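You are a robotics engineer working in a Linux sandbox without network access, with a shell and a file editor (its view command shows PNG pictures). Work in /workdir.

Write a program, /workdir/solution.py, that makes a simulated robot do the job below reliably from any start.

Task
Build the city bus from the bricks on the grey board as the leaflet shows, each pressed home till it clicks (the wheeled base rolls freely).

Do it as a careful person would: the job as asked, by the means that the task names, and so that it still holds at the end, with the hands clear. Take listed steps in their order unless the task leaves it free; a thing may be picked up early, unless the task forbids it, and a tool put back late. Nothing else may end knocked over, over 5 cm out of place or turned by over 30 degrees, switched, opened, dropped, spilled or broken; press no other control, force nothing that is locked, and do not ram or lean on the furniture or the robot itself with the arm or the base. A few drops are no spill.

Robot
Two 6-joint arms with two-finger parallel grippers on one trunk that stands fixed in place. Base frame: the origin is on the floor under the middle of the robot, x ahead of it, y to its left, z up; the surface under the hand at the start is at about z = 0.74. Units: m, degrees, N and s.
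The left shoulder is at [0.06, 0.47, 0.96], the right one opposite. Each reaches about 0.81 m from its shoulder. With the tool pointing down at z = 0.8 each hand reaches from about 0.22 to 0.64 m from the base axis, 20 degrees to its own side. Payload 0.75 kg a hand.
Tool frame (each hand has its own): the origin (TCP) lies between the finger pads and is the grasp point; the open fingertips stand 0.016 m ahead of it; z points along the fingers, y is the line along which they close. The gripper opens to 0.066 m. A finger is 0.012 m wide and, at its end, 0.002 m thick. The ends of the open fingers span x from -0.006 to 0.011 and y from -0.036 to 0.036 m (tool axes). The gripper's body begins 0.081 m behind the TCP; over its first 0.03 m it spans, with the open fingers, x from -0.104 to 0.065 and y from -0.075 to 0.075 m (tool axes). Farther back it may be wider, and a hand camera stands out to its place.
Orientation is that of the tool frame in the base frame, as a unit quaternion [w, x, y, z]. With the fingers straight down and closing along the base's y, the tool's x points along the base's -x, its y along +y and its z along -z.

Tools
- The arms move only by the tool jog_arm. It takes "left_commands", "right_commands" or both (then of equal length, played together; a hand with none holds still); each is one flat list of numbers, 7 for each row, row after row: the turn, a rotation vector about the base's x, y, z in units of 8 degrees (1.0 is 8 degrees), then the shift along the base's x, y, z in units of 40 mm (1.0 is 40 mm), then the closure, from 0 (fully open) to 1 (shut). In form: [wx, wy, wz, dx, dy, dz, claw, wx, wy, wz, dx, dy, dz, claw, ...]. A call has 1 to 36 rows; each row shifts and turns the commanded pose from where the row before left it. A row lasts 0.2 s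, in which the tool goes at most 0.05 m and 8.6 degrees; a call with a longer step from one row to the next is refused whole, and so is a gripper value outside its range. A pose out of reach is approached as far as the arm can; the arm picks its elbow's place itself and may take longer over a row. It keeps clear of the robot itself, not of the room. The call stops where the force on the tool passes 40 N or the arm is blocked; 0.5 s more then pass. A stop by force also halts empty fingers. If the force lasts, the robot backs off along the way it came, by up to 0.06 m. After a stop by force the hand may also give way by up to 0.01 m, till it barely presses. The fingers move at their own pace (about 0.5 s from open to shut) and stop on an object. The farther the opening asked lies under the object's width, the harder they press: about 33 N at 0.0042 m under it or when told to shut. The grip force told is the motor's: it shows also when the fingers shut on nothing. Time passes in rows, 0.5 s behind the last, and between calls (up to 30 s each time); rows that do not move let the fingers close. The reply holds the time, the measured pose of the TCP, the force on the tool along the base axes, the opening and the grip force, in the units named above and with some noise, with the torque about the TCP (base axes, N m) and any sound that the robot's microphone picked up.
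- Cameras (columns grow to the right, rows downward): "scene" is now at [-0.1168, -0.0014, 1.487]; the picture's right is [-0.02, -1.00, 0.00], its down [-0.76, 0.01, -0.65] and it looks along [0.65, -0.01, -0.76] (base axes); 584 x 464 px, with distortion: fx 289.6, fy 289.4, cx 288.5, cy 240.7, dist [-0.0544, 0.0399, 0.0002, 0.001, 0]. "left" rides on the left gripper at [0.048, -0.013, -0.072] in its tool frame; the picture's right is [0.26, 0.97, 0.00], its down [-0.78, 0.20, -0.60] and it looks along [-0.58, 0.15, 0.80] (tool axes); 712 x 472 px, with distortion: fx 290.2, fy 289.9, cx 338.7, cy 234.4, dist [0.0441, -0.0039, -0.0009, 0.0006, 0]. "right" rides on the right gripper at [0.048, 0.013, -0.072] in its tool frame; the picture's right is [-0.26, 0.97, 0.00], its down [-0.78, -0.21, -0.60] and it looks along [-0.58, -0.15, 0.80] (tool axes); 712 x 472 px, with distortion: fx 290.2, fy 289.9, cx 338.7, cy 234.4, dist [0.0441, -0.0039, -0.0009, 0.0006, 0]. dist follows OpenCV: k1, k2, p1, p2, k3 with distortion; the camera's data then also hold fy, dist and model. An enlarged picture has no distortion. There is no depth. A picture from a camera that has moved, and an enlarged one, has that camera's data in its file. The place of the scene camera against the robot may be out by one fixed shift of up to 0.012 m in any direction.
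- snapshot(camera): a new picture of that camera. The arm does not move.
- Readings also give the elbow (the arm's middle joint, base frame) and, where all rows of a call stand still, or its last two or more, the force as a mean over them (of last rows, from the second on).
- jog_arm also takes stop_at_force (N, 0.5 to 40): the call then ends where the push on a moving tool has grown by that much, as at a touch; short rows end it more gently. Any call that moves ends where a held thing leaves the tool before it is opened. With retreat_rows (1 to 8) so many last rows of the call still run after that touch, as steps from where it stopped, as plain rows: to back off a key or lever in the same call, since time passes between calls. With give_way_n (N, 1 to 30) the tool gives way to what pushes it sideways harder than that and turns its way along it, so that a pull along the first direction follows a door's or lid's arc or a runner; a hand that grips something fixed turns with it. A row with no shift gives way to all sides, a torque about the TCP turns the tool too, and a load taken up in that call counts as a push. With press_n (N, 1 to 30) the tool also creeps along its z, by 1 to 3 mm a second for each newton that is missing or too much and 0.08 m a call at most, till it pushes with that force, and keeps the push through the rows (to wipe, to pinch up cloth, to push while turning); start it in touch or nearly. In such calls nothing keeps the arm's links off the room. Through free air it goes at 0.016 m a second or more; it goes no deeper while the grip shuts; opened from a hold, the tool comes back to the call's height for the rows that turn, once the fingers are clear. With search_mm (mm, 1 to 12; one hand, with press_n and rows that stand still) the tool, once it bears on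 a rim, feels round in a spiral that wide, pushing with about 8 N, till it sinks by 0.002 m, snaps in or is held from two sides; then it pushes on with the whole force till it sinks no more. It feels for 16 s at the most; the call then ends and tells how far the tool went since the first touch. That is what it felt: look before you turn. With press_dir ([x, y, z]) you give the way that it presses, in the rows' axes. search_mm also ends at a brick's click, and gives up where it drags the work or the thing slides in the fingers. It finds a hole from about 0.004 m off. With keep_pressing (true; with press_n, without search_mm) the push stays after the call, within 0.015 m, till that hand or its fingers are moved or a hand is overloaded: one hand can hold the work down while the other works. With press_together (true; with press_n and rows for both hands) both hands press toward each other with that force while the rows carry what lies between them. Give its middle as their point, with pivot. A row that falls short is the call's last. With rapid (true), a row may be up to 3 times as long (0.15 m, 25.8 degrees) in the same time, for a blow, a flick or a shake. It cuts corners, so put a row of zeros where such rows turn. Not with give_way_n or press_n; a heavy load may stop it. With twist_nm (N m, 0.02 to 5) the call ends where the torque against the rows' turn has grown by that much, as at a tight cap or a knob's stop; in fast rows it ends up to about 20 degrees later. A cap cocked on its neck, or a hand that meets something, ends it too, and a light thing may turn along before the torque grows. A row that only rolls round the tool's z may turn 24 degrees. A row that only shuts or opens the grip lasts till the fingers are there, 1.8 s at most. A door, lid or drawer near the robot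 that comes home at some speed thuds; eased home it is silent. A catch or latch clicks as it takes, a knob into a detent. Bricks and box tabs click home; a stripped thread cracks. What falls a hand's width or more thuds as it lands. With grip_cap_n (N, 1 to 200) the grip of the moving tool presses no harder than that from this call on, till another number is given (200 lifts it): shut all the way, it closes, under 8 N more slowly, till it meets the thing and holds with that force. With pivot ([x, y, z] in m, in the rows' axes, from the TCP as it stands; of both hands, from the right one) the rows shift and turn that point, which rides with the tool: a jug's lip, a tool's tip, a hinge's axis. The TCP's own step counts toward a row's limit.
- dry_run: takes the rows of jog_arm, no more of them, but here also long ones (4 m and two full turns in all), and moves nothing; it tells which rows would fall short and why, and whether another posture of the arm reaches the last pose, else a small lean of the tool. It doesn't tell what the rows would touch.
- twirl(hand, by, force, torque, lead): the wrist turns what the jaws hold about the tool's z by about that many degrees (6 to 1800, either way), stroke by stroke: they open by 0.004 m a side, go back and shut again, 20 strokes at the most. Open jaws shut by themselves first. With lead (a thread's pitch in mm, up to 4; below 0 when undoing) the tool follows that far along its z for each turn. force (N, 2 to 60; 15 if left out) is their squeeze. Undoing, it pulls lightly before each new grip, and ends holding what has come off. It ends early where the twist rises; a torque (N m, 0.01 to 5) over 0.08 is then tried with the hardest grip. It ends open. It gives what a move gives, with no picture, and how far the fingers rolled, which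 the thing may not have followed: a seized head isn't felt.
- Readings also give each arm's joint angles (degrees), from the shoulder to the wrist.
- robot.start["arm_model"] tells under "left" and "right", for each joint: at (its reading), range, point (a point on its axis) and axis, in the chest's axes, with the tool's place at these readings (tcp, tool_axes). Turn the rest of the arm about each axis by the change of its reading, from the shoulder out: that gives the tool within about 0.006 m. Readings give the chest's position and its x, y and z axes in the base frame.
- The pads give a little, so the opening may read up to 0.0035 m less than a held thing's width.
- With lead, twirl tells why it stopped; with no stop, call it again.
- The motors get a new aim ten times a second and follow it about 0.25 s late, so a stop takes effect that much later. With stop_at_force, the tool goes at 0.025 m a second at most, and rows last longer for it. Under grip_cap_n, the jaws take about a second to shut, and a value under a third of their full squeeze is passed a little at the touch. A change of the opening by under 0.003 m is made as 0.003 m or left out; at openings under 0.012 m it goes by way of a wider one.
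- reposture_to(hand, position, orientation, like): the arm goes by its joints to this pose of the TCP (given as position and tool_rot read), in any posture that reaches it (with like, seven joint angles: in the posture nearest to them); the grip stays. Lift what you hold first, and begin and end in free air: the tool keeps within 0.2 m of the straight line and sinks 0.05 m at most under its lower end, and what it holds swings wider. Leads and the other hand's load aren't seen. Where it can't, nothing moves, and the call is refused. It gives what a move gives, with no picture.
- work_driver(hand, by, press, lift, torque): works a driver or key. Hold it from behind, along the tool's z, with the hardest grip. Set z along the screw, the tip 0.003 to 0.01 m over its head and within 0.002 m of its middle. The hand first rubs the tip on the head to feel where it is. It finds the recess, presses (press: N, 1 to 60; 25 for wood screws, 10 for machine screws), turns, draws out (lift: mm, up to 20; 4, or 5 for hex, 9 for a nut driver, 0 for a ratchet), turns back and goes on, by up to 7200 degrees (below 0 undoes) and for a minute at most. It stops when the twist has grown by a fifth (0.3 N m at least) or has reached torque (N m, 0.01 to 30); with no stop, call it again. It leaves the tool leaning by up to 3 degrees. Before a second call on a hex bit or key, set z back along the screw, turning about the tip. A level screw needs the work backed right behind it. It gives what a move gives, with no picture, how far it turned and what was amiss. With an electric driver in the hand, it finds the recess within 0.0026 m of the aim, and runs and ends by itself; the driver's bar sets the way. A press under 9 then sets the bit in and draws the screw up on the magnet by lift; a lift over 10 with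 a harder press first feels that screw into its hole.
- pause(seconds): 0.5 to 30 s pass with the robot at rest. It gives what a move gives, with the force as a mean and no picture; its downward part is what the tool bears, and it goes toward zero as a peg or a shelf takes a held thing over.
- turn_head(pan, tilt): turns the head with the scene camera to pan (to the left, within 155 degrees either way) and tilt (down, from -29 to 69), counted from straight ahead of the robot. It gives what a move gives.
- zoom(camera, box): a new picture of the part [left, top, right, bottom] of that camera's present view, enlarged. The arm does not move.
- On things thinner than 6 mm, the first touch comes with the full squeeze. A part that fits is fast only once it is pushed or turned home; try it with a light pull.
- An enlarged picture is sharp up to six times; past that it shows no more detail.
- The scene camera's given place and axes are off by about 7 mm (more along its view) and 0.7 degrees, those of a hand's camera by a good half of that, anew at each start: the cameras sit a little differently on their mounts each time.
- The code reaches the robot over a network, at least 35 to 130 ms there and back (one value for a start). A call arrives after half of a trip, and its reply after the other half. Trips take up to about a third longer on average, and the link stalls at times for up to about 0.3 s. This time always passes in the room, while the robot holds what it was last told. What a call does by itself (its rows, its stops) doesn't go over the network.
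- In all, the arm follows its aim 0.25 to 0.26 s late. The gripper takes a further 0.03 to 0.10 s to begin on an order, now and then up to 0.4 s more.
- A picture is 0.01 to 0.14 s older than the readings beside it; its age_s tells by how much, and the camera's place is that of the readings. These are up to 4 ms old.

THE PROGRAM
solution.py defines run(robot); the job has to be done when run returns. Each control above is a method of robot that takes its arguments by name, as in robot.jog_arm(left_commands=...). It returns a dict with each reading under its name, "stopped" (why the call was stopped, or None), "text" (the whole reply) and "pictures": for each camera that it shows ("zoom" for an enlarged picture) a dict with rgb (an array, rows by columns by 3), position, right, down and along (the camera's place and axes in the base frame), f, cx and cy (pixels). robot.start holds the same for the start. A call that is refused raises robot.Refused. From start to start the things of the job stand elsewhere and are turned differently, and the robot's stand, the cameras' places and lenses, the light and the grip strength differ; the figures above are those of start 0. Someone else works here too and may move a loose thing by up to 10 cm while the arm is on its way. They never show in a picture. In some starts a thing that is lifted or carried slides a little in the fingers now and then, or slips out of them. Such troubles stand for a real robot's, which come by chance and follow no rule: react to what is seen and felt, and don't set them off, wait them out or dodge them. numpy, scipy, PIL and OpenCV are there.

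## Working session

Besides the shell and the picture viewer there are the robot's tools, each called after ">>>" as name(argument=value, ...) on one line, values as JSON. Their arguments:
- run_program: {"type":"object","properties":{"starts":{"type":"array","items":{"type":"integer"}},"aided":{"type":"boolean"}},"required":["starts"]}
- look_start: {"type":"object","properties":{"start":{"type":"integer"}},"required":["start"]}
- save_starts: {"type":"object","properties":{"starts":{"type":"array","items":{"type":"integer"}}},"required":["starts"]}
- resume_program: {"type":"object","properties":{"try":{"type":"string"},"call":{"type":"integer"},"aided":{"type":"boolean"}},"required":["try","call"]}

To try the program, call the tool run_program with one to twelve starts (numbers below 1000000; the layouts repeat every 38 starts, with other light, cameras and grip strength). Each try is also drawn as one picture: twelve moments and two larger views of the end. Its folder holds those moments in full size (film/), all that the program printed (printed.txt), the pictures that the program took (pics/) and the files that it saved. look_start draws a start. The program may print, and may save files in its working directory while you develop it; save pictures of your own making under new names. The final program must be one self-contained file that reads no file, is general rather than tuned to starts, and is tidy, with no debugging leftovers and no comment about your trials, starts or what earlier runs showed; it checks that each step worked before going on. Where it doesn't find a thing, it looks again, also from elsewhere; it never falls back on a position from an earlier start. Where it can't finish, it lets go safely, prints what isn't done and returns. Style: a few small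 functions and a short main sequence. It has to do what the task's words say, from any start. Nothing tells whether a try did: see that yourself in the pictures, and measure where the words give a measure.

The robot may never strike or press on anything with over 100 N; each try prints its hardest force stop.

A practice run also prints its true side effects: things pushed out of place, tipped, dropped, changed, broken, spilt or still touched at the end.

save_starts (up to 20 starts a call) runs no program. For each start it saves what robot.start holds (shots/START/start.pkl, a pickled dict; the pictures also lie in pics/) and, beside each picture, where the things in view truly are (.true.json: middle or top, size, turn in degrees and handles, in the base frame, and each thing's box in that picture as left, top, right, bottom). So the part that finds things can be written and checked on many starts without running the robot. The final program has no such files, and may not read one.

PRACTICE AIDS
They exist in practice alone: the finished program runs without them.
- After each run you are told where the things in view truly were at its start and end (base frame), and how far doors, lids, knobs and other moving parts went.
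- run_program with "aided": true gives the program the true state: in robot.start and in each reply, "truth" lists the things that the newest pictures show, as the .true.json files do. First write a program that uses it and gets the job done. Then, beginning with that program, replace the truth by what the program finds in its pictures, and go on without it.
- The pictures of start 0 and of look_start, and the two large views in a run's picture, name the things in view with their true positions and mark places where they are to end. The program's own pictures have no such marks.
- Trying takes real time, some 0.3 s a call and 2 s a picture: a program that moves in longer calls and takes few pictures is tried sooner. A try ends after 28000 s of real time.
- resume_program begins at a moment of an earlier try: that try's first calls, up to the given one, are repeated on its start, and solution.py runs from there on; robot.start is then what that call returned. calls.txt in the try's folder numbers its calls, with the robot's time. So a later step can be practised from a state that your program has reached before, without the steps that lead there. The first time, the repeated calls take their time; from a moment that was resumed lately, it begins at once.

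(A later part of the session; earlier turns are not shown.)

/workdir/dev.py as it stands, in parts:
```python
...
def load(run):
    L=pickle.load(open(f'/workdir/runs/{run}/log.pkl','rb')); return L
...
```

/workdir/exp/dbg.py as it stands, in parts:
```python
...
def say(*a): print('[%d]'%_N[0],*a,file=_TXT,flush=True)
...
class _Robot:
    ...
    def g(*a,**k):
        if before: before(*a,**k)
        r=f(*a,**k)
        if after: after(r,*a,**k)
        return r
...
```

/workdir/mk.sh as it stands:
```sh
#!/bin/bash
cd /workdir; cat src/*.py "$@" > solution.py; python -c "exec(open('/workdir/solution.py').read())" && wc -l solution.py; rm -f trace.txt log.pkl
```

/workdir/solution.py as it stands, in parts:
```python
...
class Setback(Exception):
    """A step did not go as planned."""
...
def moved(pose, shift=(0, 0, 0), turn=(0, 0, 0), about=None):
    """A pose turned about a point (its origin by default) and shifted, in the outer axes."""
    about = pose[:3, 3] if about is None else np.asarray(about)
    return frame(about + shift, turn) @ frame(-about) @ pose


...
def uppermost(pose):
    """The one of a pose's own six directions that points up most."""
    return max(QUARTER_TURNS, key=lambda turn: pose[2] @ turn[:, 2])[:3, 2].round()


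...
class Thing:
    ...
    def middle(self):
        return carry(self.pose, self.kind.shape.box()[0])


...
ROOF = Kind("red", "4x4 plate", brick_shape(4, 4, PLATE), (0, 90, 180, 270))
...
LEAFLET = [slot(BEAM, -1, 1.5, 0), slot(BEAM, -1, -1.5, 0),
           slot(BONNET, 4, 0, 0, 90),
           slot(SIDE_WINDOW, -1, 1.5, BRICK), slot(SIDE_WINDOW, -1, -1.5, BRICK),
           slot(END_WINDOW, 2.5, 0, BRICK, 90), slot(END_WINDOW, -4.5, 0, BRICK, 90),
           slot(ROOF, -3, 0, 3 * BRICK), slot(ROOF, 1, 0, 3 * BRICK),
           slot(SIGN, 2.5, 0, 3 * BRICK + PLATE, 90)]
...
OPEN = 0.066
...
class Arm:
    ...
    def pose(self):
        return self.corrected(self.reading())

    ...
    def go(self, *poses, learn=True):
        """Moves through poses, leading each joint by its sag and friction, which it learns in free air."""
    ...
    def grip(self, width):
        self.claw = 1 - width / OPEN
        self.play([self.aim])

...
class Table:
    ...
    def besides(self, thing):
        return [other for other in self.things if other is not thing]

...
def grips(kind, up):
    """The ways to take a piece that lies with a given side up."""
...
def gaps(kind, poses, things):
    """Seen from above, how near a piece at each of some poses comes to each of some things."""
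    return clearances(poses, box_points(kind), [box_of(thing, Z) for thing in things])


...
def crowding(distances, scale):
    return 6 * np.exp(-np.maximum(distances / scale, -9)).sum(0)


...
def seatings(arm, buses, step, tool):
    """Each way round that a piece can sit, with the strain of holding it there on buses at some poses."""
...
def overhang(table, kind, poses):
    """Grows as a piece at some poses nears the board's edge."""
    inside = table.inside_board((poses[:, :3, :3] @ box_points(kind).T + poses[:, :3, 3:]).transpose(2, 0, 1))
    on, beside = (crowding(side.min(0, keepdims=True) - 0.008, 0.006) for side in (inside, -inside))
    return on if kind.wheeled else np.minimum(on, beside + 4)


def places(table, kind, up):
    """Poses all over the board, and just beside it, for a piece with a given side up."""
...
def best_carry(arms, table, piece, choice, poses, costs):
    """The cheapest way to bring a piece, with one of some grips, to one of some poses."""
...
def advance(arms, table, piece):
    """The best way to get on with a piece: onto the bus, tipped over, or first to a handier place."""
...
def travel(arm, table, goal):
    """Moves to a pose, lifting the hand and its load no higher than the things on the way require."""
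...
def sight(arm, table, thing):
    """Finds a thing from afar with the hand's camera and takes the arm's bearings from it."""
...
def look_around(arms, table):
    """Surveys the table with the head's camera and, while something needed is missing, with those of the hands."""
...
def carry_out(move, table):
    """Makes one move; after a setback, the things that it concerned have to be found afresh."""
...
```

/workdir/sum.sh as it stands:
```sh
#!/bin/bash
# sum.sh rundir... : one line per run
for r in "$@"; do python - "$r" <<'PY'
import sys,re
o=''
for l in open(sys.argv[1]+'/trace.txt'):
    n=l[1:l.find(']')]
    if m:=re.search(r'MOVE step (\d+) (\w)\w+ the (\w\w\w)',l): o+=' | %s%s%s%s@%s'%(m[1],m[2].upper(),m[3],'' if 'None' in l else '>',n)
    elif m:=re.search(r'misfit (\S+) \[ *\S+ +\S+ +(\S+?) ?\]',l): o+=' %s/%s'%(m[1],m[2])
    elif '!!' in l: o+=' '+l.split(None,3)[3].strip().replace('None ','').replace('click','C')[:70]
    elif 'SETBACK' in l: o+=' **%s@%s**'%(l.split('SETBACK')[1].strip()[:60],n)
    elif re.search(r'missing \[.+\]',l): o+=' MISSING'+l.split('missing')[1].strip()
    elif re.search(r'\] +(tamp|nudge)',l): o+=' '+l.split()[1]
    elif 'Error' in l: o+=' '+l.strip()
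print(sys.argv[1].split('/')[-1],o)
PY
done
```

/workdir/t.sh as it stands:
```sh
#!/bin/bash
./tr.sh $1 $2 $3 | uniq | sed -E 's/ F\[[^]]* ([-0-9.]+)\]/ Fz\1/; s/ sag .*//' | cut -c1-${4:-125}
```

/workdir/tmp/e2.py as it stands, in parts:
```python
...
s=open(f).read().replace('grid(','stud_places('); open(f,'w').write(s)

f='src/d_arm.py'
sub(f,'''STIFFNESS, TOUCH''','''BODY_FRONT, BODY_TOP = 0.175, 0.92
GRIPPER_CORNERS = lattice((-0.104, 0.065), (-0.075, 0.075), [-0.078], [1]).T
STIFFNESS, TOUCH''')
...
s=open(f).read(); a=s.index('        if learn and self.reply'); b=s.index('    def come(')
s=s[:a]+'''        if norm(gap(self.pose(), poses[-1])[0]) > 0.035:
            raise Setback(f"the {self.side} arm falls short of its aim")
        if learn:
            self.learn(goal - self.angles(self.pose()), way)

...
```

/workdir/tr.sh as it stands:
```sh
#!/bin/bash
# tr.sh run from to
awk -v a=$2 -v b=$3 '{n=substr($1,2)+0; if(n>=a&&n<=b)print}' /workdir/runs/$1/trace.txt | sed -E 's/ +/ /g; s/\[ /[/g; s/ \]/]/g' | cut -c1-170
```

```bash
cd /workdir && ./t.sh 018_start1 22 48 170 | grep -v "fit black" | tail -40
```

```text
[22] STATE the red 4x4 plate [0. 0. 1.] true red four-by-four building plate 0
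[22] MOVE step 0 right the red 4x4 plate cost 7502 at [437. -376.7 746.][0. 0. 0.6] to [413.5 -47.8 777.8][80.7 -61.1 80.7] w64 bother 2.0 t302 cpu102
[22] pick
[23] GO [-0.2 -0.2 -0.1] [-0. -0.1 0.] Fz2.6 w65.9
[24] fit red 0.68/202 [-7.6 -25.6 -7.3][-5.7 -1.1 0.5]
[24] anchor [8.2 21.1 7.9] [2.3 -0.1 -0.5] q [10. -25. 46. 6. 108. 9.]
[25] SETBACK the right hand came down on something
[25] withdraw
[26] GO [0.1 -0.1 4.3] [-0.3 -1.1 0.2] Fz3. w65.9
[33] fit red 0.71/260 [3.5 13.7 -4.4][0.4 -0.4 0.2]
[33] fit red 0.71/259 [16.6 -0.3 -0.6][-0. -0.4 0.1]
[33] fit red 0.71/264 [0.9 -0.6 -1.2][-0.1 -0.1 0.]
[34] fit red 0.73/265 [0. -16.5 -0.1][-1.4 0.2 -0.4]
[34] fit red 0.57/113 [0.5 -0.2 0.6][-0. 0.1 0.1]
[34] fit red 0.73/269 [0.4 -0.9 -1.][-0.1 -0.1 0.]
[35] fit red 0.77/148 [0.1 0.2 -0.3][-0.1 0.1 0.1]
[35] fit red 0.77/148 [0.2 0.4 -0.6][-0.1 -0.2 -0.2]
[35] fit red 0.77/148 [0.1 0.3 -0.4][-0.1 -0. -0.]
[35] survey missing [] clicks 0 steps 0
[35] STATE the red 4x4 plate [0. 0. 1.] true red four-by-four building plate 0
[35] MOVE step 0 right the red 4x4 plate cost 7507 at [437. -376.7 746.][0. -0. 0.6] to [428.5 -47.6 777.8][80.7 -61.1 80.7] w64 bother 2.0 t388 cpu145
[35] pick
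[36] GO [-0.7 -0.5 -2.] [-0. -0.3 -0.3] Fz2.9 w65.9
[37] fit red 0.71/240 [-0.1 -0.9 -0.2][-3.5 -0.9 0.4]
[37] anchor [8.8 19.4 7.9] [3.8 -0.1 -0.8] q [8. -27. 51. 3. 105. 8.]
[38] SETBACK the right hand came down on something
[38] withdraw
[39] GO [-0.4 -1.9 6.1] [-0.2 -1.3 -0.2] Fz1.8 w65.9
[46] fit red 0.72/260 [3.7 13.6 -4.6][0.4 -0.5 0.2]
[46] fit red 0.72/260 [16.6 -0.3 -0.5][-0. -0.5 0.2]
[46] fit red 0.72/264 [0.9 -0.6 -1.2][-0.1 -0.1 -0.]
[47] fit red 0.56/108 [0.3 0.6 0.7][-0.1 0. 0.]
[47] fit red 0.73/264 [-0. -16.4 0.1][-1.4 0.2 -0.4]
[47] fit red 0.73/268 [0.3 -0.8 -0.8][-0.1 -0. -0.]
[48] fit red 0.78/149 [0. 0.2 -0.2][-0.1 0.1 0.1]
[48] fit red 0.78/149 [0.2 0.4 -0.5][-0.1 -0.2 -0.2]
[48] fit red 0.78/149 [0.1 0.3 -0.4][-0.1 -0. -0.]
[48] survey missing [] clicks 0 steps 0
[48] STATE the red 4x4 plate [0. 0. 1.] true red four-by-four building plate 0
[48] Traceback (most recent call last):
```

```bash
cd /workdir && cat > exp/drop.py <<'E'


_IDS={0.1501:1,0.1528:4,0.1126:9,0.0571:13,0.0896:14,0.1468:15,0.1878:16,0.2861:17}
_DROPS={4:{7:(0,0,.05)},9:{8:(.006,.005,.015),9:(0,0,.05)},13:{3:(0,0,.05),7:(.02,.01,.02)},14:{0:(0,0,.05),2:(0,0,.05)},15:{5:(0,0,.05),8:(0,0.03,.05)}}
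def _which(link):
    y=link.start['left_position'][1]; k=min(_IDS,key=lambda v:abs(v-y)); return _IDS[k] if abs(k-y)<.0005 else None
_attach=attach
def attach(arm,table,grip):
    d=_DROPS.get(_which(table.link),{}).pop(table.steps,None)
    if d is None: return _attach(arm,table,grip)
    bus,step=table.bus(),LEAFLET[table.steps]
    _,seat=min(seatings(arm,bus.pose,step,inv(arm.load.pose)),key=lambda s:s[0])
    travel(arm,table,moved(bus.pose@seat@inv(arm.load.pose),.05*Z)); sight(arm,table,bus)
    arm.go(moved(bus.pose@seat@inv(arm.load.pose),bus.pose[:3,:3]@d))
    arm.grip(min(OPEN,grip.width+.004)); arm.go(moved(arm.pose(),.02*Z)); arm.grip(0)
    raise Setback('TEST DROP')
_build=build
def build(arms, table):
    if _which(table.link)!=1: return _build(arms,table)
    def get(kind):
        table.steps=0; look_around(arms,table)
        p=min((t for t in table.things if t.kind is kind),key=lambda t:(uppermost(t.pose)[2],-t.pose[1,3]))
        u=min(_TR[0],key=lambda u:norm(p.middle()-u['centre'])); say('STATE',kind,uppermost(p.pose),'true',u['name'],u['tilt']); print(kind,uppermost(p.pose),u['tilt'],len(table.things))
        return p
    for _ in range(4):
        with suppress(Setback):
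            p=get(ROOF); now=uppermost(p.pose)
            if now[2]<0: break
            up=X if now[2]>0 else -Z; poses=places(table,ROOF,up)
            costs=overhang(table,ROOF,poses)+crowding(gaps(ROOF,poses,table.besides(p))-.06,.01)
            m=best_carry(arms,table,p,[g for g in grips(ROOF,now) if g.pose[:3,2]@up<-.6],poses,costs)
            if m.cost<300: carry_out(m,table)
    for _ in range(5):
        with suppress(Setback):
            p=get(ROOF)
            if uppermost(p.pose)[2]>0: break
            carry_out(advance(arms,table,p),table)
E
./mk.sh exp/dbg.py exp/drop.py; echo "MOST_SETBACKS=8" >> solution.py
```

```text
1511 solution.py
```

>>> run_program(starts=[1,4,9,13,14,15], aided=true)

```text
start 1: the program ran to its end; ended at 313 s after 131 calls; force stops 0; side effects: none; picture: runs/019_start1/film.png
truly, at the start (base frame, m): black wheeled base middle [0.548, -0.348, 0.764], turned -67.0 degrees; blue one-by-eight brick middle [0.353, -0.268, 0.758], turned -90.0 degrees; blue one-by-eight brick middle [0.353, 0.176, 0.758], turned -166.0 degrees; red two-by-four sloped brick middle [0.408, -0.238, 0.758], turned 179.0 degrees; yellow one-by-four window frame middle [0.357, -0.415, 0.767], turned 103.0 degrees; yellow one-by-four window frame middle [0.447, 0.107, 0.767], turned -133.0 degrees; white one-by-four window frame middle [0.435, 0.356, 0.761], turned 155.0 degrees; white one-by-four window frame middle [0.383, 0.28, 0.767], turned 119.0 degrees; red four-by-four building plate middle [0.572, 0.219, 0.751], turned 174.0 degrees; red four-by-four building plate middle [0.429, -0.393, 0.751], turned -180.0 degrees; yellow one-by-two brick middle [0.557, 0.341, 0.752], turned -61.0 degrees; building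 board middle [0.485, -0.07, 0.743], turned -90.0 degrees; toy wheel middle [0.486, -0.304, 0.76], turned to 0.0 degrees (shut 0.0, open 360.0)
truly, at the end (base frame, m): black wheeled base middle [0.548, -0.348, 0.764], turned -67.0 degrees; blue one-by-eight brick middle [0.353, -0.268, 0.758], turned -90.0 degrees; blue one-by-eight brick middle [0.353, 0.176, 0.758], turned -166.0 degrees; red two-by-four sloped brick middle [0.408, -0.238, 0.758], turned 179.0 degrees; yellow one-by-four window frame middle [0.357, -0.415, 0.767], turned 103.0 degrees; yellow one-by-four window frame middle [0.447, 0.107, 0.767], turned -132.0 degrees; white one-by-four window frame middle [0.435, 0.356, 0.761], turned 155.0 degrees; white one-by-four window frame middle [0.383, 0.28, 0.767], turned 119.0 degrees; red four-by-four building plate middle [0.406, -0.116, 0.751], turned -108.0 degrees; red four-by-four building plate middle [0.429, -0.393, 0.751], turned 180.0 degrees; yellow one-by-two brick middle [0.557, 0.341, 0.752], turned -61.0 degrees; toy wheel middle [0.536, -0.423, 0.76], turned to 0.0 degrees (shut 0.0, open 360.0); toy wheel middle [0.486, -0.304, 0.76], turned to 0.0 degrees (shut 0.0, open 360.0); toy wheel middle [0.61, -0.392, 0.76], turned to 0.0 degrees (shut 0.0, open 360.0); toy wheel middle [0.56, -0.272, 0.76], turned to 0.0 degrees (shut 0.0, open 360.0)
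truly, parts that move: toy wheel turns from 0 (shut) to 360 (open) degrees: 0 at the start, 0 to 0 on the way, 0 at the end; toy wheel turns from 0 (shut) to 360 (open) degrees: 0 at the start, 0 to 0 on the way, 0 at the end; toy wheel turns from 0 (shut) to 360 (open) degrees: 0 at the start, 0 to 0 on the way, 0 at the end; toy wheel turns from 0 (shut) to 360 (open) degrees: 0 at the start, 0 to 0 on the way, 0 at the end; toy wheel turns from 0 (shut) to 360 (open) degrees: 0 at the start, 0 to 0 on the way, 0 at the end; toy wheel turns from 0 (shut) to 360 (open) degrees: 0 at the start, 0 to 0 on the way, 0 at the end; toy wheel turns from 0 (shut) to 360 (open) degrees: 0 at the start, 0 to 0 on the way, 0 at the end
the red 4x4 plate [0. 0. 1.] 0 11
the red 4x4 plate [ 0. -0. -1.] 180 11
the red 4x4 plate [ 0. -0. -1.] 180 11
the red 4x4 plate [ 0. -1.  0.] 90 11
the red 4x4 plate [0. 1. 0.] 90 11
the red 4x4 plate [0. 0. 1.] 0 11
Not done: the blue 1x8 brick is not on the bus; the blue 1x8 brick is not on the bus; the red sloped brick is not on the bus; the yellow window is not on the bus; the yellow window is not on the bus; the white window is not on the bus; the white window is not on the bus; the red 4x4 plate is not on the bus; the red 4x4 plate is not on the bus; the yellow 1x2 brick is not on the bus.
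calls 131 real 565 cpu 169

start 4: the program ran to its end; ended at 1305 s after 666 calls; force stops 0; side effects: none; picture: runs/019_start4/film.png
truly, at the start (base frame, m): black wheeled base middle [0.599, -0.34, 0.764], turned -87.0 degrees; blue one-by-eight brick middle [0.451, -0.518, 0.752], turned 152.0 degrees; blue one-by-eight brick middle [0.382, 0.364, 0.752], turned 169.0 degrees; red two-by-four sloped brick middle [0.418, -0.227, 0.758], turned 180.0 degrees; yellow one-by-four window frame middle [0.348, -0.363, 0.767], turned 42.0 degrees; yellow one-by-four window frame middle [0.437, 0.119, 0.767], turned -152.0 degrees; white one-by-four window frame middle [0.537, 0.191, 0.767], turned 160.0 degrees; white one-by-four window frame middle [0.605, 0.262, 0.767], turned 19.0 degrees; red four-by-four building plate middle [0.51, 0.32, 0.751], turned -103.0 degrees; red four-by-four building plate middle [0.433, -0.353, 0.751], turned 150.0 degrees; yellow one-by-two brick middle [0.437, 0.212, 0.758], turned 133.0 degrees; building board middle [0.491, -0.057, 0.743], turned -89.0 degrees; toy wheel middle [0.555, -0.278, 0.76], turned to -0.0 degrees (shut 0.0, open 360.0)
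truly, at the end (base frame, m): black wheeled base middle [0.569, -0.327, 0.764], turned -88.0 degrees; blue one-by-eight brick middle [0.546, -0.344, 0.79], turned -88.0 degrees; blue one-by-eight brick middle [0.593, -0.343, 0.79], turned 92.0 degrees; red two-by-four sloped brick middle [0.567, -0.264, 0.79], turned 92.0 degrees; yellow one-by-four window frame middle [0.545, -0.344, 0.819], turned 91.0 degrees; yellow one-by-four window frame middle [0.593, -0.343, 0.819], turned 92.0 degrees; white one-by-four window frame middle [0.568, -0.287, 0.818], turned 2.0 degrees; white one-by-four window frame middle [0.571, -0.399, 0.818], turned -178.0 degrees; red four-by-four building plate middle [0.569, -0.311, 0.841], turned 92.0 degrees; red four-by-four building plate middle [0.57, -0.375, 0.841], turned -178.0 degrees; yellow one-by-two brick middle [0.568, -0.287, 0.854], turned 1.0 degrees; toy wheel middle [0.531, -0.393, 0.76], turned to 37.1 degrees (shut 0.0, open 360.0); toy wheel middle [0.527, -0.263, 0.76], turned to 24.6 degrees (shut 0.0, open 360.0); toy wheel middle [0.608, -0.261, 0.76], turned to 6.4 degrees (shut 0.0, open 360.0)
truly, parts that move: toy wheel turns from 0 (shut) to 360 (open) degrees: -0 at the start, -0 to -0 on the way, -0 at the end; toy wheel turns from 0 (shut) to 360 (open) degrees: -0 at the start, -0 to -0 on the way, -0 at the end; toy wheel turns from 0 (shut) to 360 (open) degrees: -0 at the start, -0 to -0 on the way, -0 at the end; toy wheel turns from 0 (shut) to 360 (open) degrees: -0 at the start, -0 to -0 on the way, -0 at the end; toy wheel turns from 0 (shut) to 360 (open) degrees: -0 at the start, -0 to -0 on the way, -0 at the end; toy wheel turns from 0 (shut) to 360 (open) degrees: 0 at the start, 0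 to 0 on the way, 0 at the end; toy wheel turns from 0 (shut) to 360 (open) degrees: 2.5 at the start, 2.5 to 2.5 on the way, 2.5 at the end; toy wheel turns from 0 (shut) to 360 (open) degrees: 1.9 at the start, 1.9 to 1.9 on the way, 1.9 at the end
Setback: the right arm was stopped: stopped in row 5 (right hand): the held thing left the tool; the commanded pose is now the measured one.
Setback: TEST DROP.
The bus is built, and every piece has clicked home.
calls 666 real 1924 cpu 473

start 9: the program ran to its end; ended at 1346 s after 709 calls; force stops 0; side effects: none; picture: runs/019_start9/film.png
truly, at the start (base frame, m): black wheeled base middle [0.508, -0.297, 0.764], turned -172.0 degrees; blue one-by-eight brick middle [0.49, -0.397, 0.758], turned -8.0 degrees; blue one-by-eight brick middle [0.406, 0.26, 0.758], turned -93.0 degrees; red two-by-four sloped brick middle [0.382, -0.244, 0.758], turned 154.0 degrees; yellow one-by-four window frame middle [0.378, -0.404, 0.767], turned 11.0 degrees; yellow one-by-four window frame middle [0.469, 0.075, 0.767], turned -57.0 degrees; white one-by-four window frame middle [0.523, 0.36, 0.761], turned -109.0 degrees; white one-by-four window frame middle [0.292, 0.341, 0.761], turned -27.0 degrees; red four-by-four building plate middle [0.505, 0.168, 0.751], turned 138.0 degrees; red four-by-four building plate middle [0.28, -0.272, 0.751], turned 75.0 degrees; yellow one-by-two brick middle [0.291, 0.24, 0.758], turned 157.0 degrees; building board middle [0.439, -0.07, 0.743], turned -90.0 degrees; toy wheel middle [0.438, -0.267, 0.76], turned to -0.0 degrees (shut 0.0, open 360.0); toy wheel middle [0.449, -0.347, 0.76], turned to -0.0 degrees (shut 0.0, open 360.0); toy wheel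 middle [0.566, -0.248, 0.76], turned to -0.0 degrees (shut 0.0, open 360.0); toy wheel middle [0.578, -0.328, 0.76], turned to -0.0 degrees (shut 0.0, open 360.0)
truly, at the end (base frame, m): black wheeled base middle [0.507, -0.217, 0.764], turned -73.0 degrees; blue one-by-eight brick middle [0.489, -0.24, 0.79], turned 107.0 degrees; blue one-by-eight brick middle [0.535, -0.226, 0.79], turned -73.0 degrees; red two-by-four sloped brick middle [0.489, -0.156, 0.79], turned 107.0 degrees; yellow one-by-four window frame middle [0.489, -0.24, 0.818], turned 107.0 degrees; yellow one-by-four window frame middle [0.535, -0.226, 0.819], turned -73.0 degrees; white one-by-four window frame middle [0.528, -0.286, 0.819], turned 17.0 degrees; white one-by-four window frame middle [0.495, -0.179, 0.819], turned -163.0 degrees; red four-by-four building plate middle [0.502, -0.202, 0.841], turned 107.0 degrees; red four-by-four building plate middle [0.521, -0.263, 0.841], turned -163.0 degrees; yellow one-by-two brick middle [0.495, -0.179, 0.854], turned 17.0 degrees; toy wheel middle [0.488, -0.291, 0.76], turned to 1.7 degrees (shut 0.0, open 360.0); toy wheel middle [0.45, -0.167, 0.76], turned to 21.9 degrees (shut 0.0, open 360.0); toy wheel middle [0.527, -0.143, 0.76], turned to 9.7 degrees (shut 0.0, open 360.0)
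truly, parts that move: toy wheel turns from 0 (shut) to 360 (open) degrees: -0 at the start, -0 to -0 on the way, -0 at the end; toy wheel turns from 0 (shut) to 360 (open) degrees: -0 at the start, -0 to -0 on the way, -0 at the end; toy wheel turns from 0 (shut) to 360 (open) degrees: -0 at the start, -0 to -0 on the way, -0 at the end; toy wheel turns from 0 (shut) to 360 (open) degrees: -0 at the start, -0 to -0 on the way, -0 at the end; toy wheel turns from 0 (shut) to 360 (open) degrees: -3.4 at the start, -3.4 to -3.4 on the way, -3.4 at the end; toy wheel turns from 0 (shut) to 360 (open) degrees: -0 at the start, -0 to -0 on the way, -0 at the end; toy wheel turns from 0 (shut) to 360 (open) degrees: -3.6 at the start, -3.6 to -3.6 on the way, -3.6 at the end; toy wheel turns from 0 (shut) to 360 (open) degrees: -0 at the start, -0 to -0 on the way, -0 at the end
Setback: TEST DROP.
Setback: TEST DROP.
The bus is built, and every piece has clicked home.
calls 709 real 2019 cpu 474

start 13: the program ran to its end; ended at 1278 s after 508 calls; force stops 1, the hardest at 45 N; side effects: none; picture: runs/019_start13/film.png
truly, at the start (base frame, m): black wheeled base middle [0.478, -0.406, 0.764], turned -107.0 degrees; blue one-by-eight brick middle [0.307, -0.312, 0.758], turned -90.0 degrees; blue one-by-eight brick middle [0.552, 0.148, 0.758], turned 142.0 degrees; red two-by-four sloped brick middle [0.362, -0.281, 0.758], turned 179.0 degrees; yellow one-by-four window frame middle [0.295, -0.428, 0.767], turned 10.0 degrees; yellow one-by-four window frame middle [0.435, 0.029, 0.767], turned -37.0 degrees; white one-by-four window frame middle [0.281, 0.117, 0.767], turned 66.0 degrees; white one-by-four window frame middle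 [0.39, 0.31, 0.761], turned 77.0 degrees; red four-by-four building plate middle [0.468, 0.257, 0.751], turned -94.0 degrees; red four-by-four building plate middle [0.316, -0.524, 0.749], turned -111.0 degrees; yellow one-by-two brick middle [0.384, 0.154, 0.758], turned 94.0 degrees; building board middle [0.437, -0.112, 0.743], turned -89.0 degrees; toy wheel middle [0.458, -0.332, 0.76], turned to -0.0 degrees (shut 0.0, open 360.0); toy wheel middle [0.421, -0.457, 0.76], turned to -0.0 degrees (shut 0.0, open 360.0); toy wheel middle [0.535, -0.355, 0.76], turned to -0.0 degrees (shut 0.0, open 360.0)
truly, at the end (base frame, m): black wheeled base middle [0.459, -0.285, 0.764], turned -75.0 degrees; blue one-by-eight brick middle [0.44, -0.307, 0.79], turned -75.0 degrees; blue one-by-eight brick middle [0.482, -0.279, 0.79], turned 105.0 degrees; red two-by-four sloped brick middle [0.312, -0.11, 0.758], turned 179.0 degrees; yellow one-by-four window frame middle [0.295, -0.427, 0.767], turned 10.0 degrees; yellow one-by-four window frame middle [0.435, 0.03, 0.767], turned -37.0 degrees; white one-by-four window frame middle [0.281, 0.117, 0.767], turned 66.0 degrees; white one-by-four window frame middle [0.39, 0.31, 0.761], turned 77.0 degrees; red four-by-four building plate middle [0.468, 0.257, 0.751], turned -94.0 degrees; red four-by-four building plate middle [0.316, -0.524, 0.749], turned -111.0 degrees; yellow one-by-two brick middle [0.385, 0.154, 0.758], turned 94.0 degrees; toy wheel middle [0.437, -0.358, 0.76], turned to 37.2 degrees (shut 0.0, open 360.0); toy wheel middle [0.403, -0.233, 0.76], turned to 186.5 degrees (shut 0.0, open 360.0); toy wheel middle [0.48, -0.212, 0.76], turned to 135.4 degrees (shut 0.0, open 360.0); building board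 middle [0.437, -0.111, 0.743], turned -89.0 degrees
truly, parts that move: toy wheel turns from 0 (shut) to 360 (open) degrees: -0 at the start, -0.1 to -0 on the way, -0.1 at the end; toy wheel turns from 0 (shut) to 360 (open) degrees: -0 at the start, -0 to -0 on the way, -0 at the end; toy wheel turns from 0 (shut) to 360 (open) degrees: -0 at the start, -0 to -0 on the way, -0 at the end; toy wheel turns from 0 (shut) to 360 (open) degrees: -0 at the start, -0 to -0 on the way, -0 at the end; toy wheel turns from 0 (shut) to 360 (open) degrees: -0 at the start, -0 to -0 on the way, -0 at the end; toy wheel turns from 0 (shut) to 360 (open) degrees: 0.1 at the start, 0.1 to 0.1 on the way, 0.1 at the end; toy wheel turns from 0 (shut) to 360 (open) degrees: 3.2 at the start, 3.2 to 3.2 on the way, 3.2 at the end; toy wheel turns from 0 (shut) to 360 (open) degrees: -0 at the start, -0 to -0 on the way, -0 at the end
Setback: the right hand came down on something.
Setback: the right hand came down on something.
Setback: the right hand came down on something.
Setback: the right hand came down on something.
Setback: the right hand came down on something.
Setback: the right hand came down on something.
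Setback: the right hand came down on something.
Setback: the right hand came down on something.
Not done: the red sloped brick is not on the bus; the yellow window is not on the bus; the yellow window is not on the bus; the white window is not on the bus; the white window is not on the bus; the red 4x4 plate is not on the bus; the red 4x4 plate is not on the bus; the yellow 1x2 brick is not on the bus; the bus is not seen standing as built.
calls 508 real 1997 cpu 611

start 14: the program ran to its end; ended at 2319 s after 1240 calls; force stops 0; side effects: none; picture: runs/019_start14/film.png
truly, at the start (base frame, m): black wheeled base middle [0.556, -0.289, 0.764], turned -19.0 degrees; blue one-by-eight brick middle [0.353, -0.268, 0.758], turned -90.0 degrees; blue one-by-eight brick middle [0.354, 0.131, 0.758], turned -88.0 degrees; red two-by-four sloped brick middle [0.408, -0.238, 0.758], turned 179.0 degrees; yellow one-by-four window frame middle [0.485, -0.43, 0.767], turned 73.0 degrees; yellow one-by-four window frame middle [0.568, 0.083, 0.767], turned -16.0 degrees; white one-by-four window frame middle [0.465, 0.306, 0.767], turned 57.0 degrees; white one-by-four window frame middle [0.389, 0.24, 0.767], turned -164.0 degrees; red four-by-four building plate middle [0.559, 0.164, 0.751], turned -123.0 degrees; red four-by-four building plate middle [0.352, -0.396, 0.751], turned -21.0 degrees; yellow one-by-two brick middle [0.465, 0.169, 0.758], turned 45.0 degrees; toy wheel middle [0.508, -0.23, 0.76], turned to -0.0 degrees (shut 0.0, open 360.0); toy wheel middle [0.481, -0.306, 0.76], turned to -0.0 degrees (shut 0.0, open 360.0); building board middle [0.485, -0.07, 0.743], turned -90.0 degrees; toy wheel middle [0.631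, -0.272, 0.76], turned to -0.0 degrees (shut 0.0, open 360.0); toy wheel middle [0.604, -0.348, 0.76], turned to -0.0 degrees (shut 0.0, open 360.0)
truly, at the end (base frame, m): black wheeled base middle [0.534, -0.263, 0.764], turned -72.0 degrees; blue one-by-eight brick middle [0.562, -0.271, 0.79], turned 108.0 degrees; blue one-by-eight brick middle [0.516, -0.286, 0.79], turned -72.0 degrees; red two-by-four sloped brick middle [0.514, -0.202, 0.79], turned 108.0 degrees; yellow one-by-four window frame middle [0.516, -0.286, 0.819], turned 108.0 degrees; yellow one-by-four window frame middle [0.562, -0.271, 0.819], turned -72.0 degrees; white one-by-four window frame middle [0.557, -0.331, 0.819], turned -162.0 degrees; white one-by-four window frame middle [0.522, -0.225, 0.819], turned 18.0 degrees; red four-by-four building plate middle [0.529, -0.248, 0.841], turned 108.0 degrees; red four-by-four building plate middle [0.549, -0.309, 0.841], turned 108.0 degrees; yellow one-by-two brick middle [0.522, -0.225, 0.854], turned 18.0 degrees; toy wheel middle [0.516, -0.337, 0.76], turned to 70.6 degrees (shut 0.0, open 360.0); toy wheel middle [0.476, -0.213, 0.76], turned to 93.5 degrees (shut 0.0, open 360.0); toy wheel middle [0.552, -0.189, 0.76], turned to 37.9 degrees (shut 0.0, open 360.0)
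truly, parts that move: toy wheel turns from 0 (shut) to 360 (open) degrees: -0 at the start, -0 to -0 on the way, -0 at the end; toy wheel turns from 0 (shut) to 360 (open) degrees: -0 at the start, -0 to -0 on the way, -0 at the end; toy wheel turns from 0 (shut) to 360 (open) degrees: -0 at the start, -0 to -0 on the way, -0 at the end; toy wheel turns from 0 (shut) to 360 (open) degrees: -0 at the start, -0.3 to -0 on the way, -0.3 at the end; toy wheel turns from 0 (shut) to 360 (open) degrees: -0 at the start, -0 to -0 on the way, -0 at the end; toy wheel turns from 0 (shut) to 360 (open) degrees: -0.4 at the start, -0.4 to -0.4 on the way, -0.4 at the end; toy wheel turns from 0 (shut) to 360 (open) degrees: -3.8 at the start, -3.8 to -3.8 on the way, -3.8 at the end; toy wheel turns from 0 (shut) to 360 (open) degrees: 0 at the start, 0 to 0 on the way, 0 at the end
Setback: the blue 1x8 brick is not where it was.
Setback: TEST DROP.
Setback: the red sloped brick is not where it was.
Setback: the blue 1x8 brick is not in sight.
Setback: TEST DROP.
The bus is built, and every piece has clicked home.
calls 1240 real 3327 cpu 798

start 15: the program ran to its end; ended at 1889 s after 978 calls; force stops 1, the hardest at 41 N; side effects: none; picture: runs/019_start15/film.png
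truly, at the start (base frame, m): black wheeled base middle [0.506, -0.255, 0.764], turned 116.0 degrees; blue one-by-eight brick middle [0.267, -0.328, 0.752], turned -91.0 degrees; blue one-by-eight brick middle [0.304, 0.181, 0.758], turned -88.0 degrees; red two-by-four sloped brick middle [0.365, -0.171, 0.758], turned 130.0 degrees; yellow one-by-four window frame middle [0.348, -0.377, 0.767], turned 24.0 degrees; yellow one-by-four window frame middle [0.46, 0.154, 0.767], turned 125.0 degrees; white one-by-four window frame middle [0.568, 0.212, 0.767], turned -141.0 degrees; white one-by-four window frame middle [0.318, 0.406, 0.761], turned -17.0 degrees; red four-by-four building plate middle [0.555, 0.301, 0.751], turned 115.0 degrees; red four-by-four building plate middle [0.381, -0.279, 0.751], turned -92.0 degrees; yellow one-by-two brick middle [0.46, 0.395, 0.752], turned 109.0 degrees; toy wheel middle [0.441, -0.214, 0.76], turned to -0.0 degrees (shut 0.0, open 360.0); toy wheel middle [0.513, -0.179, 0.76], turned to -0.0 degrees (shut 0.0, open 360.0); building board middle [0.435, -0.02, 0.743], turned -90.0 degrees; toy wheel middle [0.499, -0.331, 0.76], turned to -0.0 degrees (shut 0.0, open 360.0); toy wheel middle [0.571, -0.296, 0.76], turned to -0.0 degrees (shut 0.0, open 360.0)
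truly, at the end (base frame, m): black wheeled base middle [0.504, -0.301, 0.764], turned 94.0 degrees; blue one-by-eight brick middle [0.481, -0.319, 0.79], turned -86.0 degrees; blue one-by-eight brick middle [0.529, -0.315, 0.79], turned -86.0 degrees; red two-by-four sloped brick middle [0.499, -0.237, 0.79], turned 94.0 degrees; yellow one-by-four window frame middle [0.481, -0.319, 0.819], turned 94.0 degrees; yellow one-by-four window frame middle [0.529, -0.315, 0.819], turned 94.0 degrees; white one-by-four window frame middle [0.501, -0.261, 0.818], turned 4.0 degrees; white one-by-four window frame middle [0.509, -0.373, 0.819], turned 4.0 degrees; red four-by-four building plate middle [0.503, -0.285, 0.841], turned -86.0 degrees; red four-by-four building plate middle [0.507, -0.349, 0.841], turned -176.0 degrees; yellow one-by-two brick middle [0.501, -0.261, 0.854], turned -176.0 degrees; toy wheel middle [0.469, -0.369, 0.76], turned to -80.4 degrees (shut 0.0, open 360.0); toy wheel middle [0.459, -0.239, 0.76], turned to -85.7 degrees (shut 0.0, open 360.0); toy wheel middle [0.539, -0.233, 0.76], turned to -22.8 degrees (shut 0.0, open 360.0)
truly, parts that move: toy wheel turns from 0 (shut) to 360 (open) degrees: -0 at the start, -0 to -0 on the way, -0 at the end; toy wheel turns from 0 (shut) to 360 (open) degrees: -0 at the start, -0 to -0 on the way, -0 at the end; toy wheel turns from 0 (shut) to 360 (open) degrees: -0 at the start, -1.3 to -0 on the way, -1.3 at the end; toy wheel turns from 0 (shut) to 360 (open) degrees: -0 at the start, -0 to 0.3 on the way, 0.3 at the end; toy wheel turns from 0 (shut) to 360 (open) degrees: 0.1 at the start, 0.1 to 0.1 on the way, 0.1 at the end; toy wheel turns from 0 (shut) to 360 (open) degrees: -1.3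 at the start, -1.3 to -1.3 on the way, -1.3 at the end; toy wheel turns from 0 (shut) to 360 (open) degrees: -0.2 at the start, -0.2 to -0.2 on the way, -0.2 at the end; toy wheel turns from 0 (shut) to 360 (open) degrees: -1.6 at the start, -1.6 to -1.6 on the way, -1.6 at the end
Setback: TEST DROP.
Setback: TEST DROP.
Setback: the red 4x4 plate is not where it was.
Setback: the red 4x4 plate is not where it was.
The bus is built, and every piece has clicked home.
calls 978 real 2788 cpu 658
```

```bash
cd /workdir; ./sum.sh runs/019_start{4,9,13,14,15}
```

```text
019_start4  | 0Rbla>@22 | 0Rblu@56 0.2/3.2 C | 1Lblu>@88 | 1Rblu@117 0.1/3.2 C | 2Rred@148 2.8/4.8 0.6/3.4 C | 3Ryel@187 0.6/2.6 C | 4Lyel>@219 | 4Ryel@245 0.9/4. 0.2/2.4 C | 5Lwhi>@282 | 5Rwhi@309 0.9/4.3 0.5/0.9 C | 6Lwhi>@347 | 6Rwhi@374 C 0.3/-0. | 7Rred>@401 | 7Rred@430 stopped in row 5 (right hand): the held thing left the tool; the comma **the right arm was stopped: stopped in row 5 (right hand): th@440** | 7Rred@452 **TEST DROP@472** | 7Rred>@484 | 7Rred@510 0.2/3.2 C | 8Lred>@542 | 8Rred@576 0.2/3. C | 9Lyel>@609 | 9Ryel@638 0.4/1.5 C
019_start9  | 0Rbla>@22 | 0Rblu@48 0.4/3.2 C | 1Lblu>@80 | 1Rblu@107 0.2/3.4 C | 2Rred@137 1.7/4.7 1.7/4.9 0.6/3.9 C | 3Ryel@184 0.6/3.2 C | 4Lyel>@216 | 4Ryel@245 2.1/4.2 0.4/2.7 C | 5Lwhi>@281 | 5Rwhi@306 1.3/4.2 0.5/4.4 0.8/0.4 C | 6Lwhi>@350 | 6Rwhi@376 0.5/0.5 C | 7Rred@406 0.3/3.3 C | 8Lred>@447 | 8Rred@472 **TEST DROP@489** | 8Rred>@500 | 8Rred@526 0.3/2.6 0.3/0.8 tamp C | 9Lyel>@588 | 9Ryel@617 **TEST DROP@632** | 9Ryel>@643 | 9Ryel@671 0.7/4. 0.3/0.7 C
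019_start13  | 0Rbla>@22 | 0Rblu@50 0.8/2.9 C | 1Lblu>@86 | 1Rblu@114 1.5/5.4 0.3/4.6 0.3/4.5 C | 2Rred@159 **the right hand came down on something@171** | 2Rred@192 **the right hand came down on something@207** | 2Rred@229 C **the right hand came down on something@243** pop stopped in row 4 (right hand): the force on the tool passed its limit  **the right arm was stopped: stopped in row 4 (right hand): th@245** | 2Rred>@261 | 2Rred@289 **the right hand came down on something@303** | 2Rred@323 **the right hand came down on something@336** | 2Rred@359 **the right hand came down on something@375** | 2Rred@396 **the right hand came down on something@409** | 2Rbla>@432 | 2Rred>@458 | 2Rred@484 **the right hand came down on something@496**
019_start14  | 0Rbla>@22 | 0Rblu@50 **the blue 1x8 brick is not where it was@54** | 0Rblu@63 **TEST DROP@81** | 0Lblu>@93 | 0Rblu@119 1.2/4.2 1.2/4. 6.1/16.2 0.3/3.2 C | 1Rred>@171 **the red sloped brick is not where it was@177** | 1Rred>@187 | 1Rbla>@214 | 1Rblu>@240 | 1Rblu>@270 | 1Rblu>@299 | 1Rblu>@329 | 1Rblu>@357 | 1Rblu>@383 MISSING['the blue 1x8 brick'] clicks 1 steps 1 MISSING['the blue 1x8 brick'] clicks 1 steps 1 MISSING['the blue 1x8 brick'] clicks 1 steps 1 MISSING['the blue 1x8 brick'] clicks 1 steps 1 MISSING['the blue 1x8 brick'] clicks 1 steps 1 MISSING['the blue 1x8 brick'] clicks 1 steps 1 MISSING['the blue 1x8 brick'] clicks 1 steps 1 **the blue 1x8 brick is not in sight@464** MISSING['the blue 1x8 brick'] clicks 1 steps 1 MISSING['the blue 1x8 brick'] clicks 1 steps 1 | 1Rbla>@489 | 1Rblu>@529 | 1Rblu>@560 | 1Rblu>@593 | 1Rblu@625 0.2/2.8 C | 2Rred@658 **TEST DROP@673** | 2Rred>@686 | 2Rred@712 1.8/4.8 1.5/4.9 1.1/4.9 2.1/4.9 0.2/3.4 C | 3Ryel@775 0.5/3.4 C | 4Lyel>@805 | 4Ryel@830 1.2/3.7 1.3/3.6 1.2/3.4 1.4/11.3 0.3/2.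 C | 5Lwhi>@881 | 5Rwhi@909 3.1/4.1 0.3/0.8 C | 6Lwhi>@955 | 6Rwhi@984 0.2/0.3 C | 7Rred@1014 1.7/4.2 1.7/4.3 0.1/3.3 C | 8Lred>@1060 | 8Rred@1089 1.2/4. 1.0/3.8 0.6/13.4 1.8/3.9 1.4/5.2 0.3/2.8 0.2/1.4 tamp C | 9Lyel>@1181 | 9Ryel@1210 0.3/1.2 C
019_start15  | 0Rbla>@22 | 0Rblu@52 0.5/3. C | 1Lblu>@88 | 1Rblu@114 1.1/4.5 1.2/4.6 1.0/4.4 1.6/3.8 3.4/13.5 0.1/2.7 0.4/-0.5 tamp stopped in row 2 (right hand): the force on the tool passed its limit  **the right arm was stopped: stopped in row 2 (right hand): th@197** | 2Rred@210 1.0/3.7 C | 3Ryel@246 0.5/4. 1.2/4.9 0.3/3.9 0.7/3.4 C | 4Lyel>@307 | 4Ryel@332 0.9/4.6 0.5/2.8 C | 5Lwhi>@373 | 5Rwhi@400 **TEST DROP@415** | 5Rwhi>@427 | 5Rwhi@455 0.9/4.4 0.3/4.7 1.3/4.6 0.7/4.8 1.1/0.8 C | 6Lwhi>@513 | 6Rwhi@538 0.6/1.6 C | 7Rred>@572 | 7Rred@604 0.3/2.7 C | 8Lred>@640 | 8Rred@670 **TEST DROP@687** | 8Rred>@698 | 8Rred>@726 **the red 4x4 plate is not where it was@734** | 8Rred>@743 | 8Rred>@777 | 8Rred>@804 **the red 4x4 plate is not where it was@806** | 8Rred>@814 | 8Rred@847 0.4/3. 0.4/1. tamp C | 9Lyel>@914 | 9Ryel@940 0.9/4.2 0.5/1.2 C
```

```bash
cd /workdir && ./t.sh 019_start13 114 172 150 | tail -n +8 | grep -v "^\[15[3-9]\] fit" | head -90
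```

```text
[116] fit blue 0.75/146 [8.4 -0.4 -0.7][-1.2 -0.2 0.1]
[116] anchor [6.5 -8.1 0.9] [1.3 1.3 0.] q [59. -44. 67. -2. 66. -30.]
[117] go [0. 0.6 -2.1] [-0.1 -0.1 -0.4] Fz4.6 w29.3
[118] fit blue 0.79/170 [0.6 0.7 0.3][0.5 -0.7 0.1]
[119] GO [-1.7 1. -0.7] [0.2 0.1 0.1] Fz3.9 w29.3
[120] fit blue 0.81/181 [0.1 0.6 -0.][0.4 -0.1 0.2]
[121] grip 0 Fz6.3 w14.4 32.9
[121] anchor [7.6 -8.5 0.6] [0.4 1.4 -0.1] q [59. -35. 69. -1. 55. -31.]
[122] go [-2.2 -0. -4.] [0.2 0.5 -0.2] Fz-7.9 w14.4
[123] fit blue 0.82/167 [-0.2 1.5 -0.][0.3 0.1 -0.]
[123] attach
[124] GO [-0.7 0.8 9.9] [0.3 -1. 0.1] Fz-0.2 w14.4
[125] fit blue 0.80/166 [-0. -0.1 0.][-0.2 -0.1 -0.]
[125] fit black 0.76/221 [6.1 -1.5 -0.5][1.4 0.8 -0.5]
[125] anchor [4.3 -15.6 1.2] [0.6 0.8 0.4] q [15. -51. 78. -0. 60. -75.]
[126] go [-0.9 0.2 0.1] [0.1 0.1 0.1] Fz4.6 w14.4
[127] fit blue 0.78/159 [-0.3 -0. 0.5][-0.6 0.5 -0.2]
[127] fit black 0.74/168 [1. 1.4 0.3][0.6 0.2 -0.1]
[128] GO [0.7 1.9 3.9] [-0.1 -0.2 0.1] Fz13.8 w14.4
[129] push 6 [-0.1 0.1 0.] Fz12.9 w14.4
[130] fit blue 0.78/164 [-0.2 0.1 0.][0.2 0.8 -0.3]
[130] fit black 0.71/147 [0.3 -0.2 -0.5][-0.1 0.2 0.2]
[130] misfit 1.5 [0.3 1.4 5.4] [0.1 0.7 -0.4] hold [-0.6 -0.1 7.9][0.1 -1.2 0.4]
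[131] push 0 [0. 0.5 0.6] Fz-0.6 w14.4
[132] go [-0.7 -0. 1.] [-0. 0.1 0.3] Fz4.5 w14.4
[133] fit blue 0.79/165 [-0.1 -0. 0.1][-0.1 0.1 -0.1]
[133] fit black 0.73/167 [0.2 0.4 0.5][0.2 0.1 0.]
[134] GO [0.5 1.2 3.4] [0. -0.1 -0.1] Fz11.3 w14.4
[135] push 6 [-0.1 0.1 -0.1] Fz11.1 w14.4
[136] fit blue 0.78/159 [0. 0. 0.][0.1 0.1 0.1]
[136] fit black 0.71/145 [1.1 -0.1 -0.3][-0. -0.1 -0.]
[136] misfit 0.3 [-0.1 -0.3 4.6] [-0. 0.1 0.] hold [-0.6 -0.1 7.8][0.2 -1.4 0.4]
[137] push 0 [-0.1 0. 0.1] Fz-1.4 w14.4
[138] go [0.1 0.1 -0.1] [0. -0.2 0.3] Fz5. w14.4
[139] fit blue 0.78/155 [-0. -0. -0.][0. 0. -0.]
[139] fit black 0.72/154 [-1.4 -3.4 0.2][-0.1 0. 0.7]
[140] go [-0.6 -0.8 -1.1] [-0.2 0.5 0.2] Fz3.2 w14.4
[141] fit blue 0.78/162 [-0. -0. 0.][-0.1 0. 0.]
[141] fit black 0.72/162 [-0. 0.1 0.1][0.2 0. -0.1]
[142] GO [0.2 0.8 3.8] [-0.2 -0.3 0.2] Fz8.9 w14.4
[143] push 6 [-0. 0.4 -0.5] Fz9.9 w14.4
[144] fit blue 0.79/166 [-0.1 0. 0.1][-0. 0.1 0.]
[144] fit black 0.73/153 [1.6 0. -0.1][-0. -0.1 0.2]
[144] misfit 0.3 [-0.1 -0.3 4.5] [-0.3 0.2 -0.] hold [-0.6 -0.1 7.7][0.2 -1.6 0.4]
[144] press
[145] push 12 [0. -0.4 -0.2] Fz15.4 w14.4
[146] push 17 [-0.1 -0.1 -0.3] Fz20.3 w14.4
[147] push 22 [0.1 0.1 -0.5] Fz23.2 w14.4
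[148] !! jog_arm None click
[148] push 26 [-0.3 -1.8 -2.3] Fz26.4 w14.4
[148] let_go
[149] push 0 [-0.2 0.1 0.4] Fz1.1 w14.4
[150] grip 30 Fz-1.3 w29.3 0.1
[151] go [-0.4 -0.4 0.] [-0.2 0. 0.1] Fz-6.8 w29.3
[152] fit black 0.70/371 [-2.7 -1.1 0.2][-0.9 0.2 0.1]
[152] withdraw
[153] GO [-1. 0.1 4.7] [-0.3 -0.8 0.2] Fz0.3 w29.3
[159] survey missing [] clicks 2 steps 2
[159] MOVE step 2 right the red sloped brick cost 11 at [368.8 -280.4 746.][-0. 0. -90.6] to None w64 bother 0.0 t598 cpu140
[159] pick
[160] GO [-0.8 -0.8 0.8] [0. -0.3 0.2] Fz2.1 w65.9
[161] fit red 0.76/110 [14.4 -0.8 0.][1.6 -0.4 0.5]
[161] anchor [6.9 -1.6 1.1] [1.1 1.3 -0.1] q [34. -66. 103. -1. 52. 35.]
[162] go [1.1 1. 1.4] [0.1 -0.5 0.2] Fz4.5 w65.9
[163] fit red 0.77/150 [-1. -0.4 0.6][-0.6 -0.3 0.1]
[164] GO [0.5 0.2 -0.3] [0.3 0.3 -0.1] Fz4. w65.9
[165] fit red 0.81/152 [0. 0.1 -0.][-0.3 0.3 0.1]
[166] grip 0 Fz8.3 w62.4 33.4
[166] anchor [6.9 -2.6 0.6] [0.7 0.7 -0.2] q [33. -55. 107. -1. 37. 34.]
[167] go [1.4 0.4 2.3] [0. -0.4 -0.1] Fz-8.8 w62.4
[168] fit red 0.82/152 [-0.5 0.5 0.1][0.1 0.2 0.]
[168] attach
[169] GO [-1.3 0.1 -2.1] [0.2 0.5 0.3] Fz-0.4 w62.4
[170] fit red 0.85/162 [-0.1 -0.2 0.4][0.3 0.6 0.2]
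[170] fit black 0.69/333 [-2.9 -2. 0.6][-0.5 0.5 -0.5]
[170] anchor [5.1 -0.3 0.3] [1. 0.9 0.3] q [24. -48. 75. -1. 63. 112.]
[171] SETBACK the right hand came down on something
[171] put
[172] GO [0.1 -0.5 0.1] [-0.1 -0. 0.3] Fz4.6 w62.4
```

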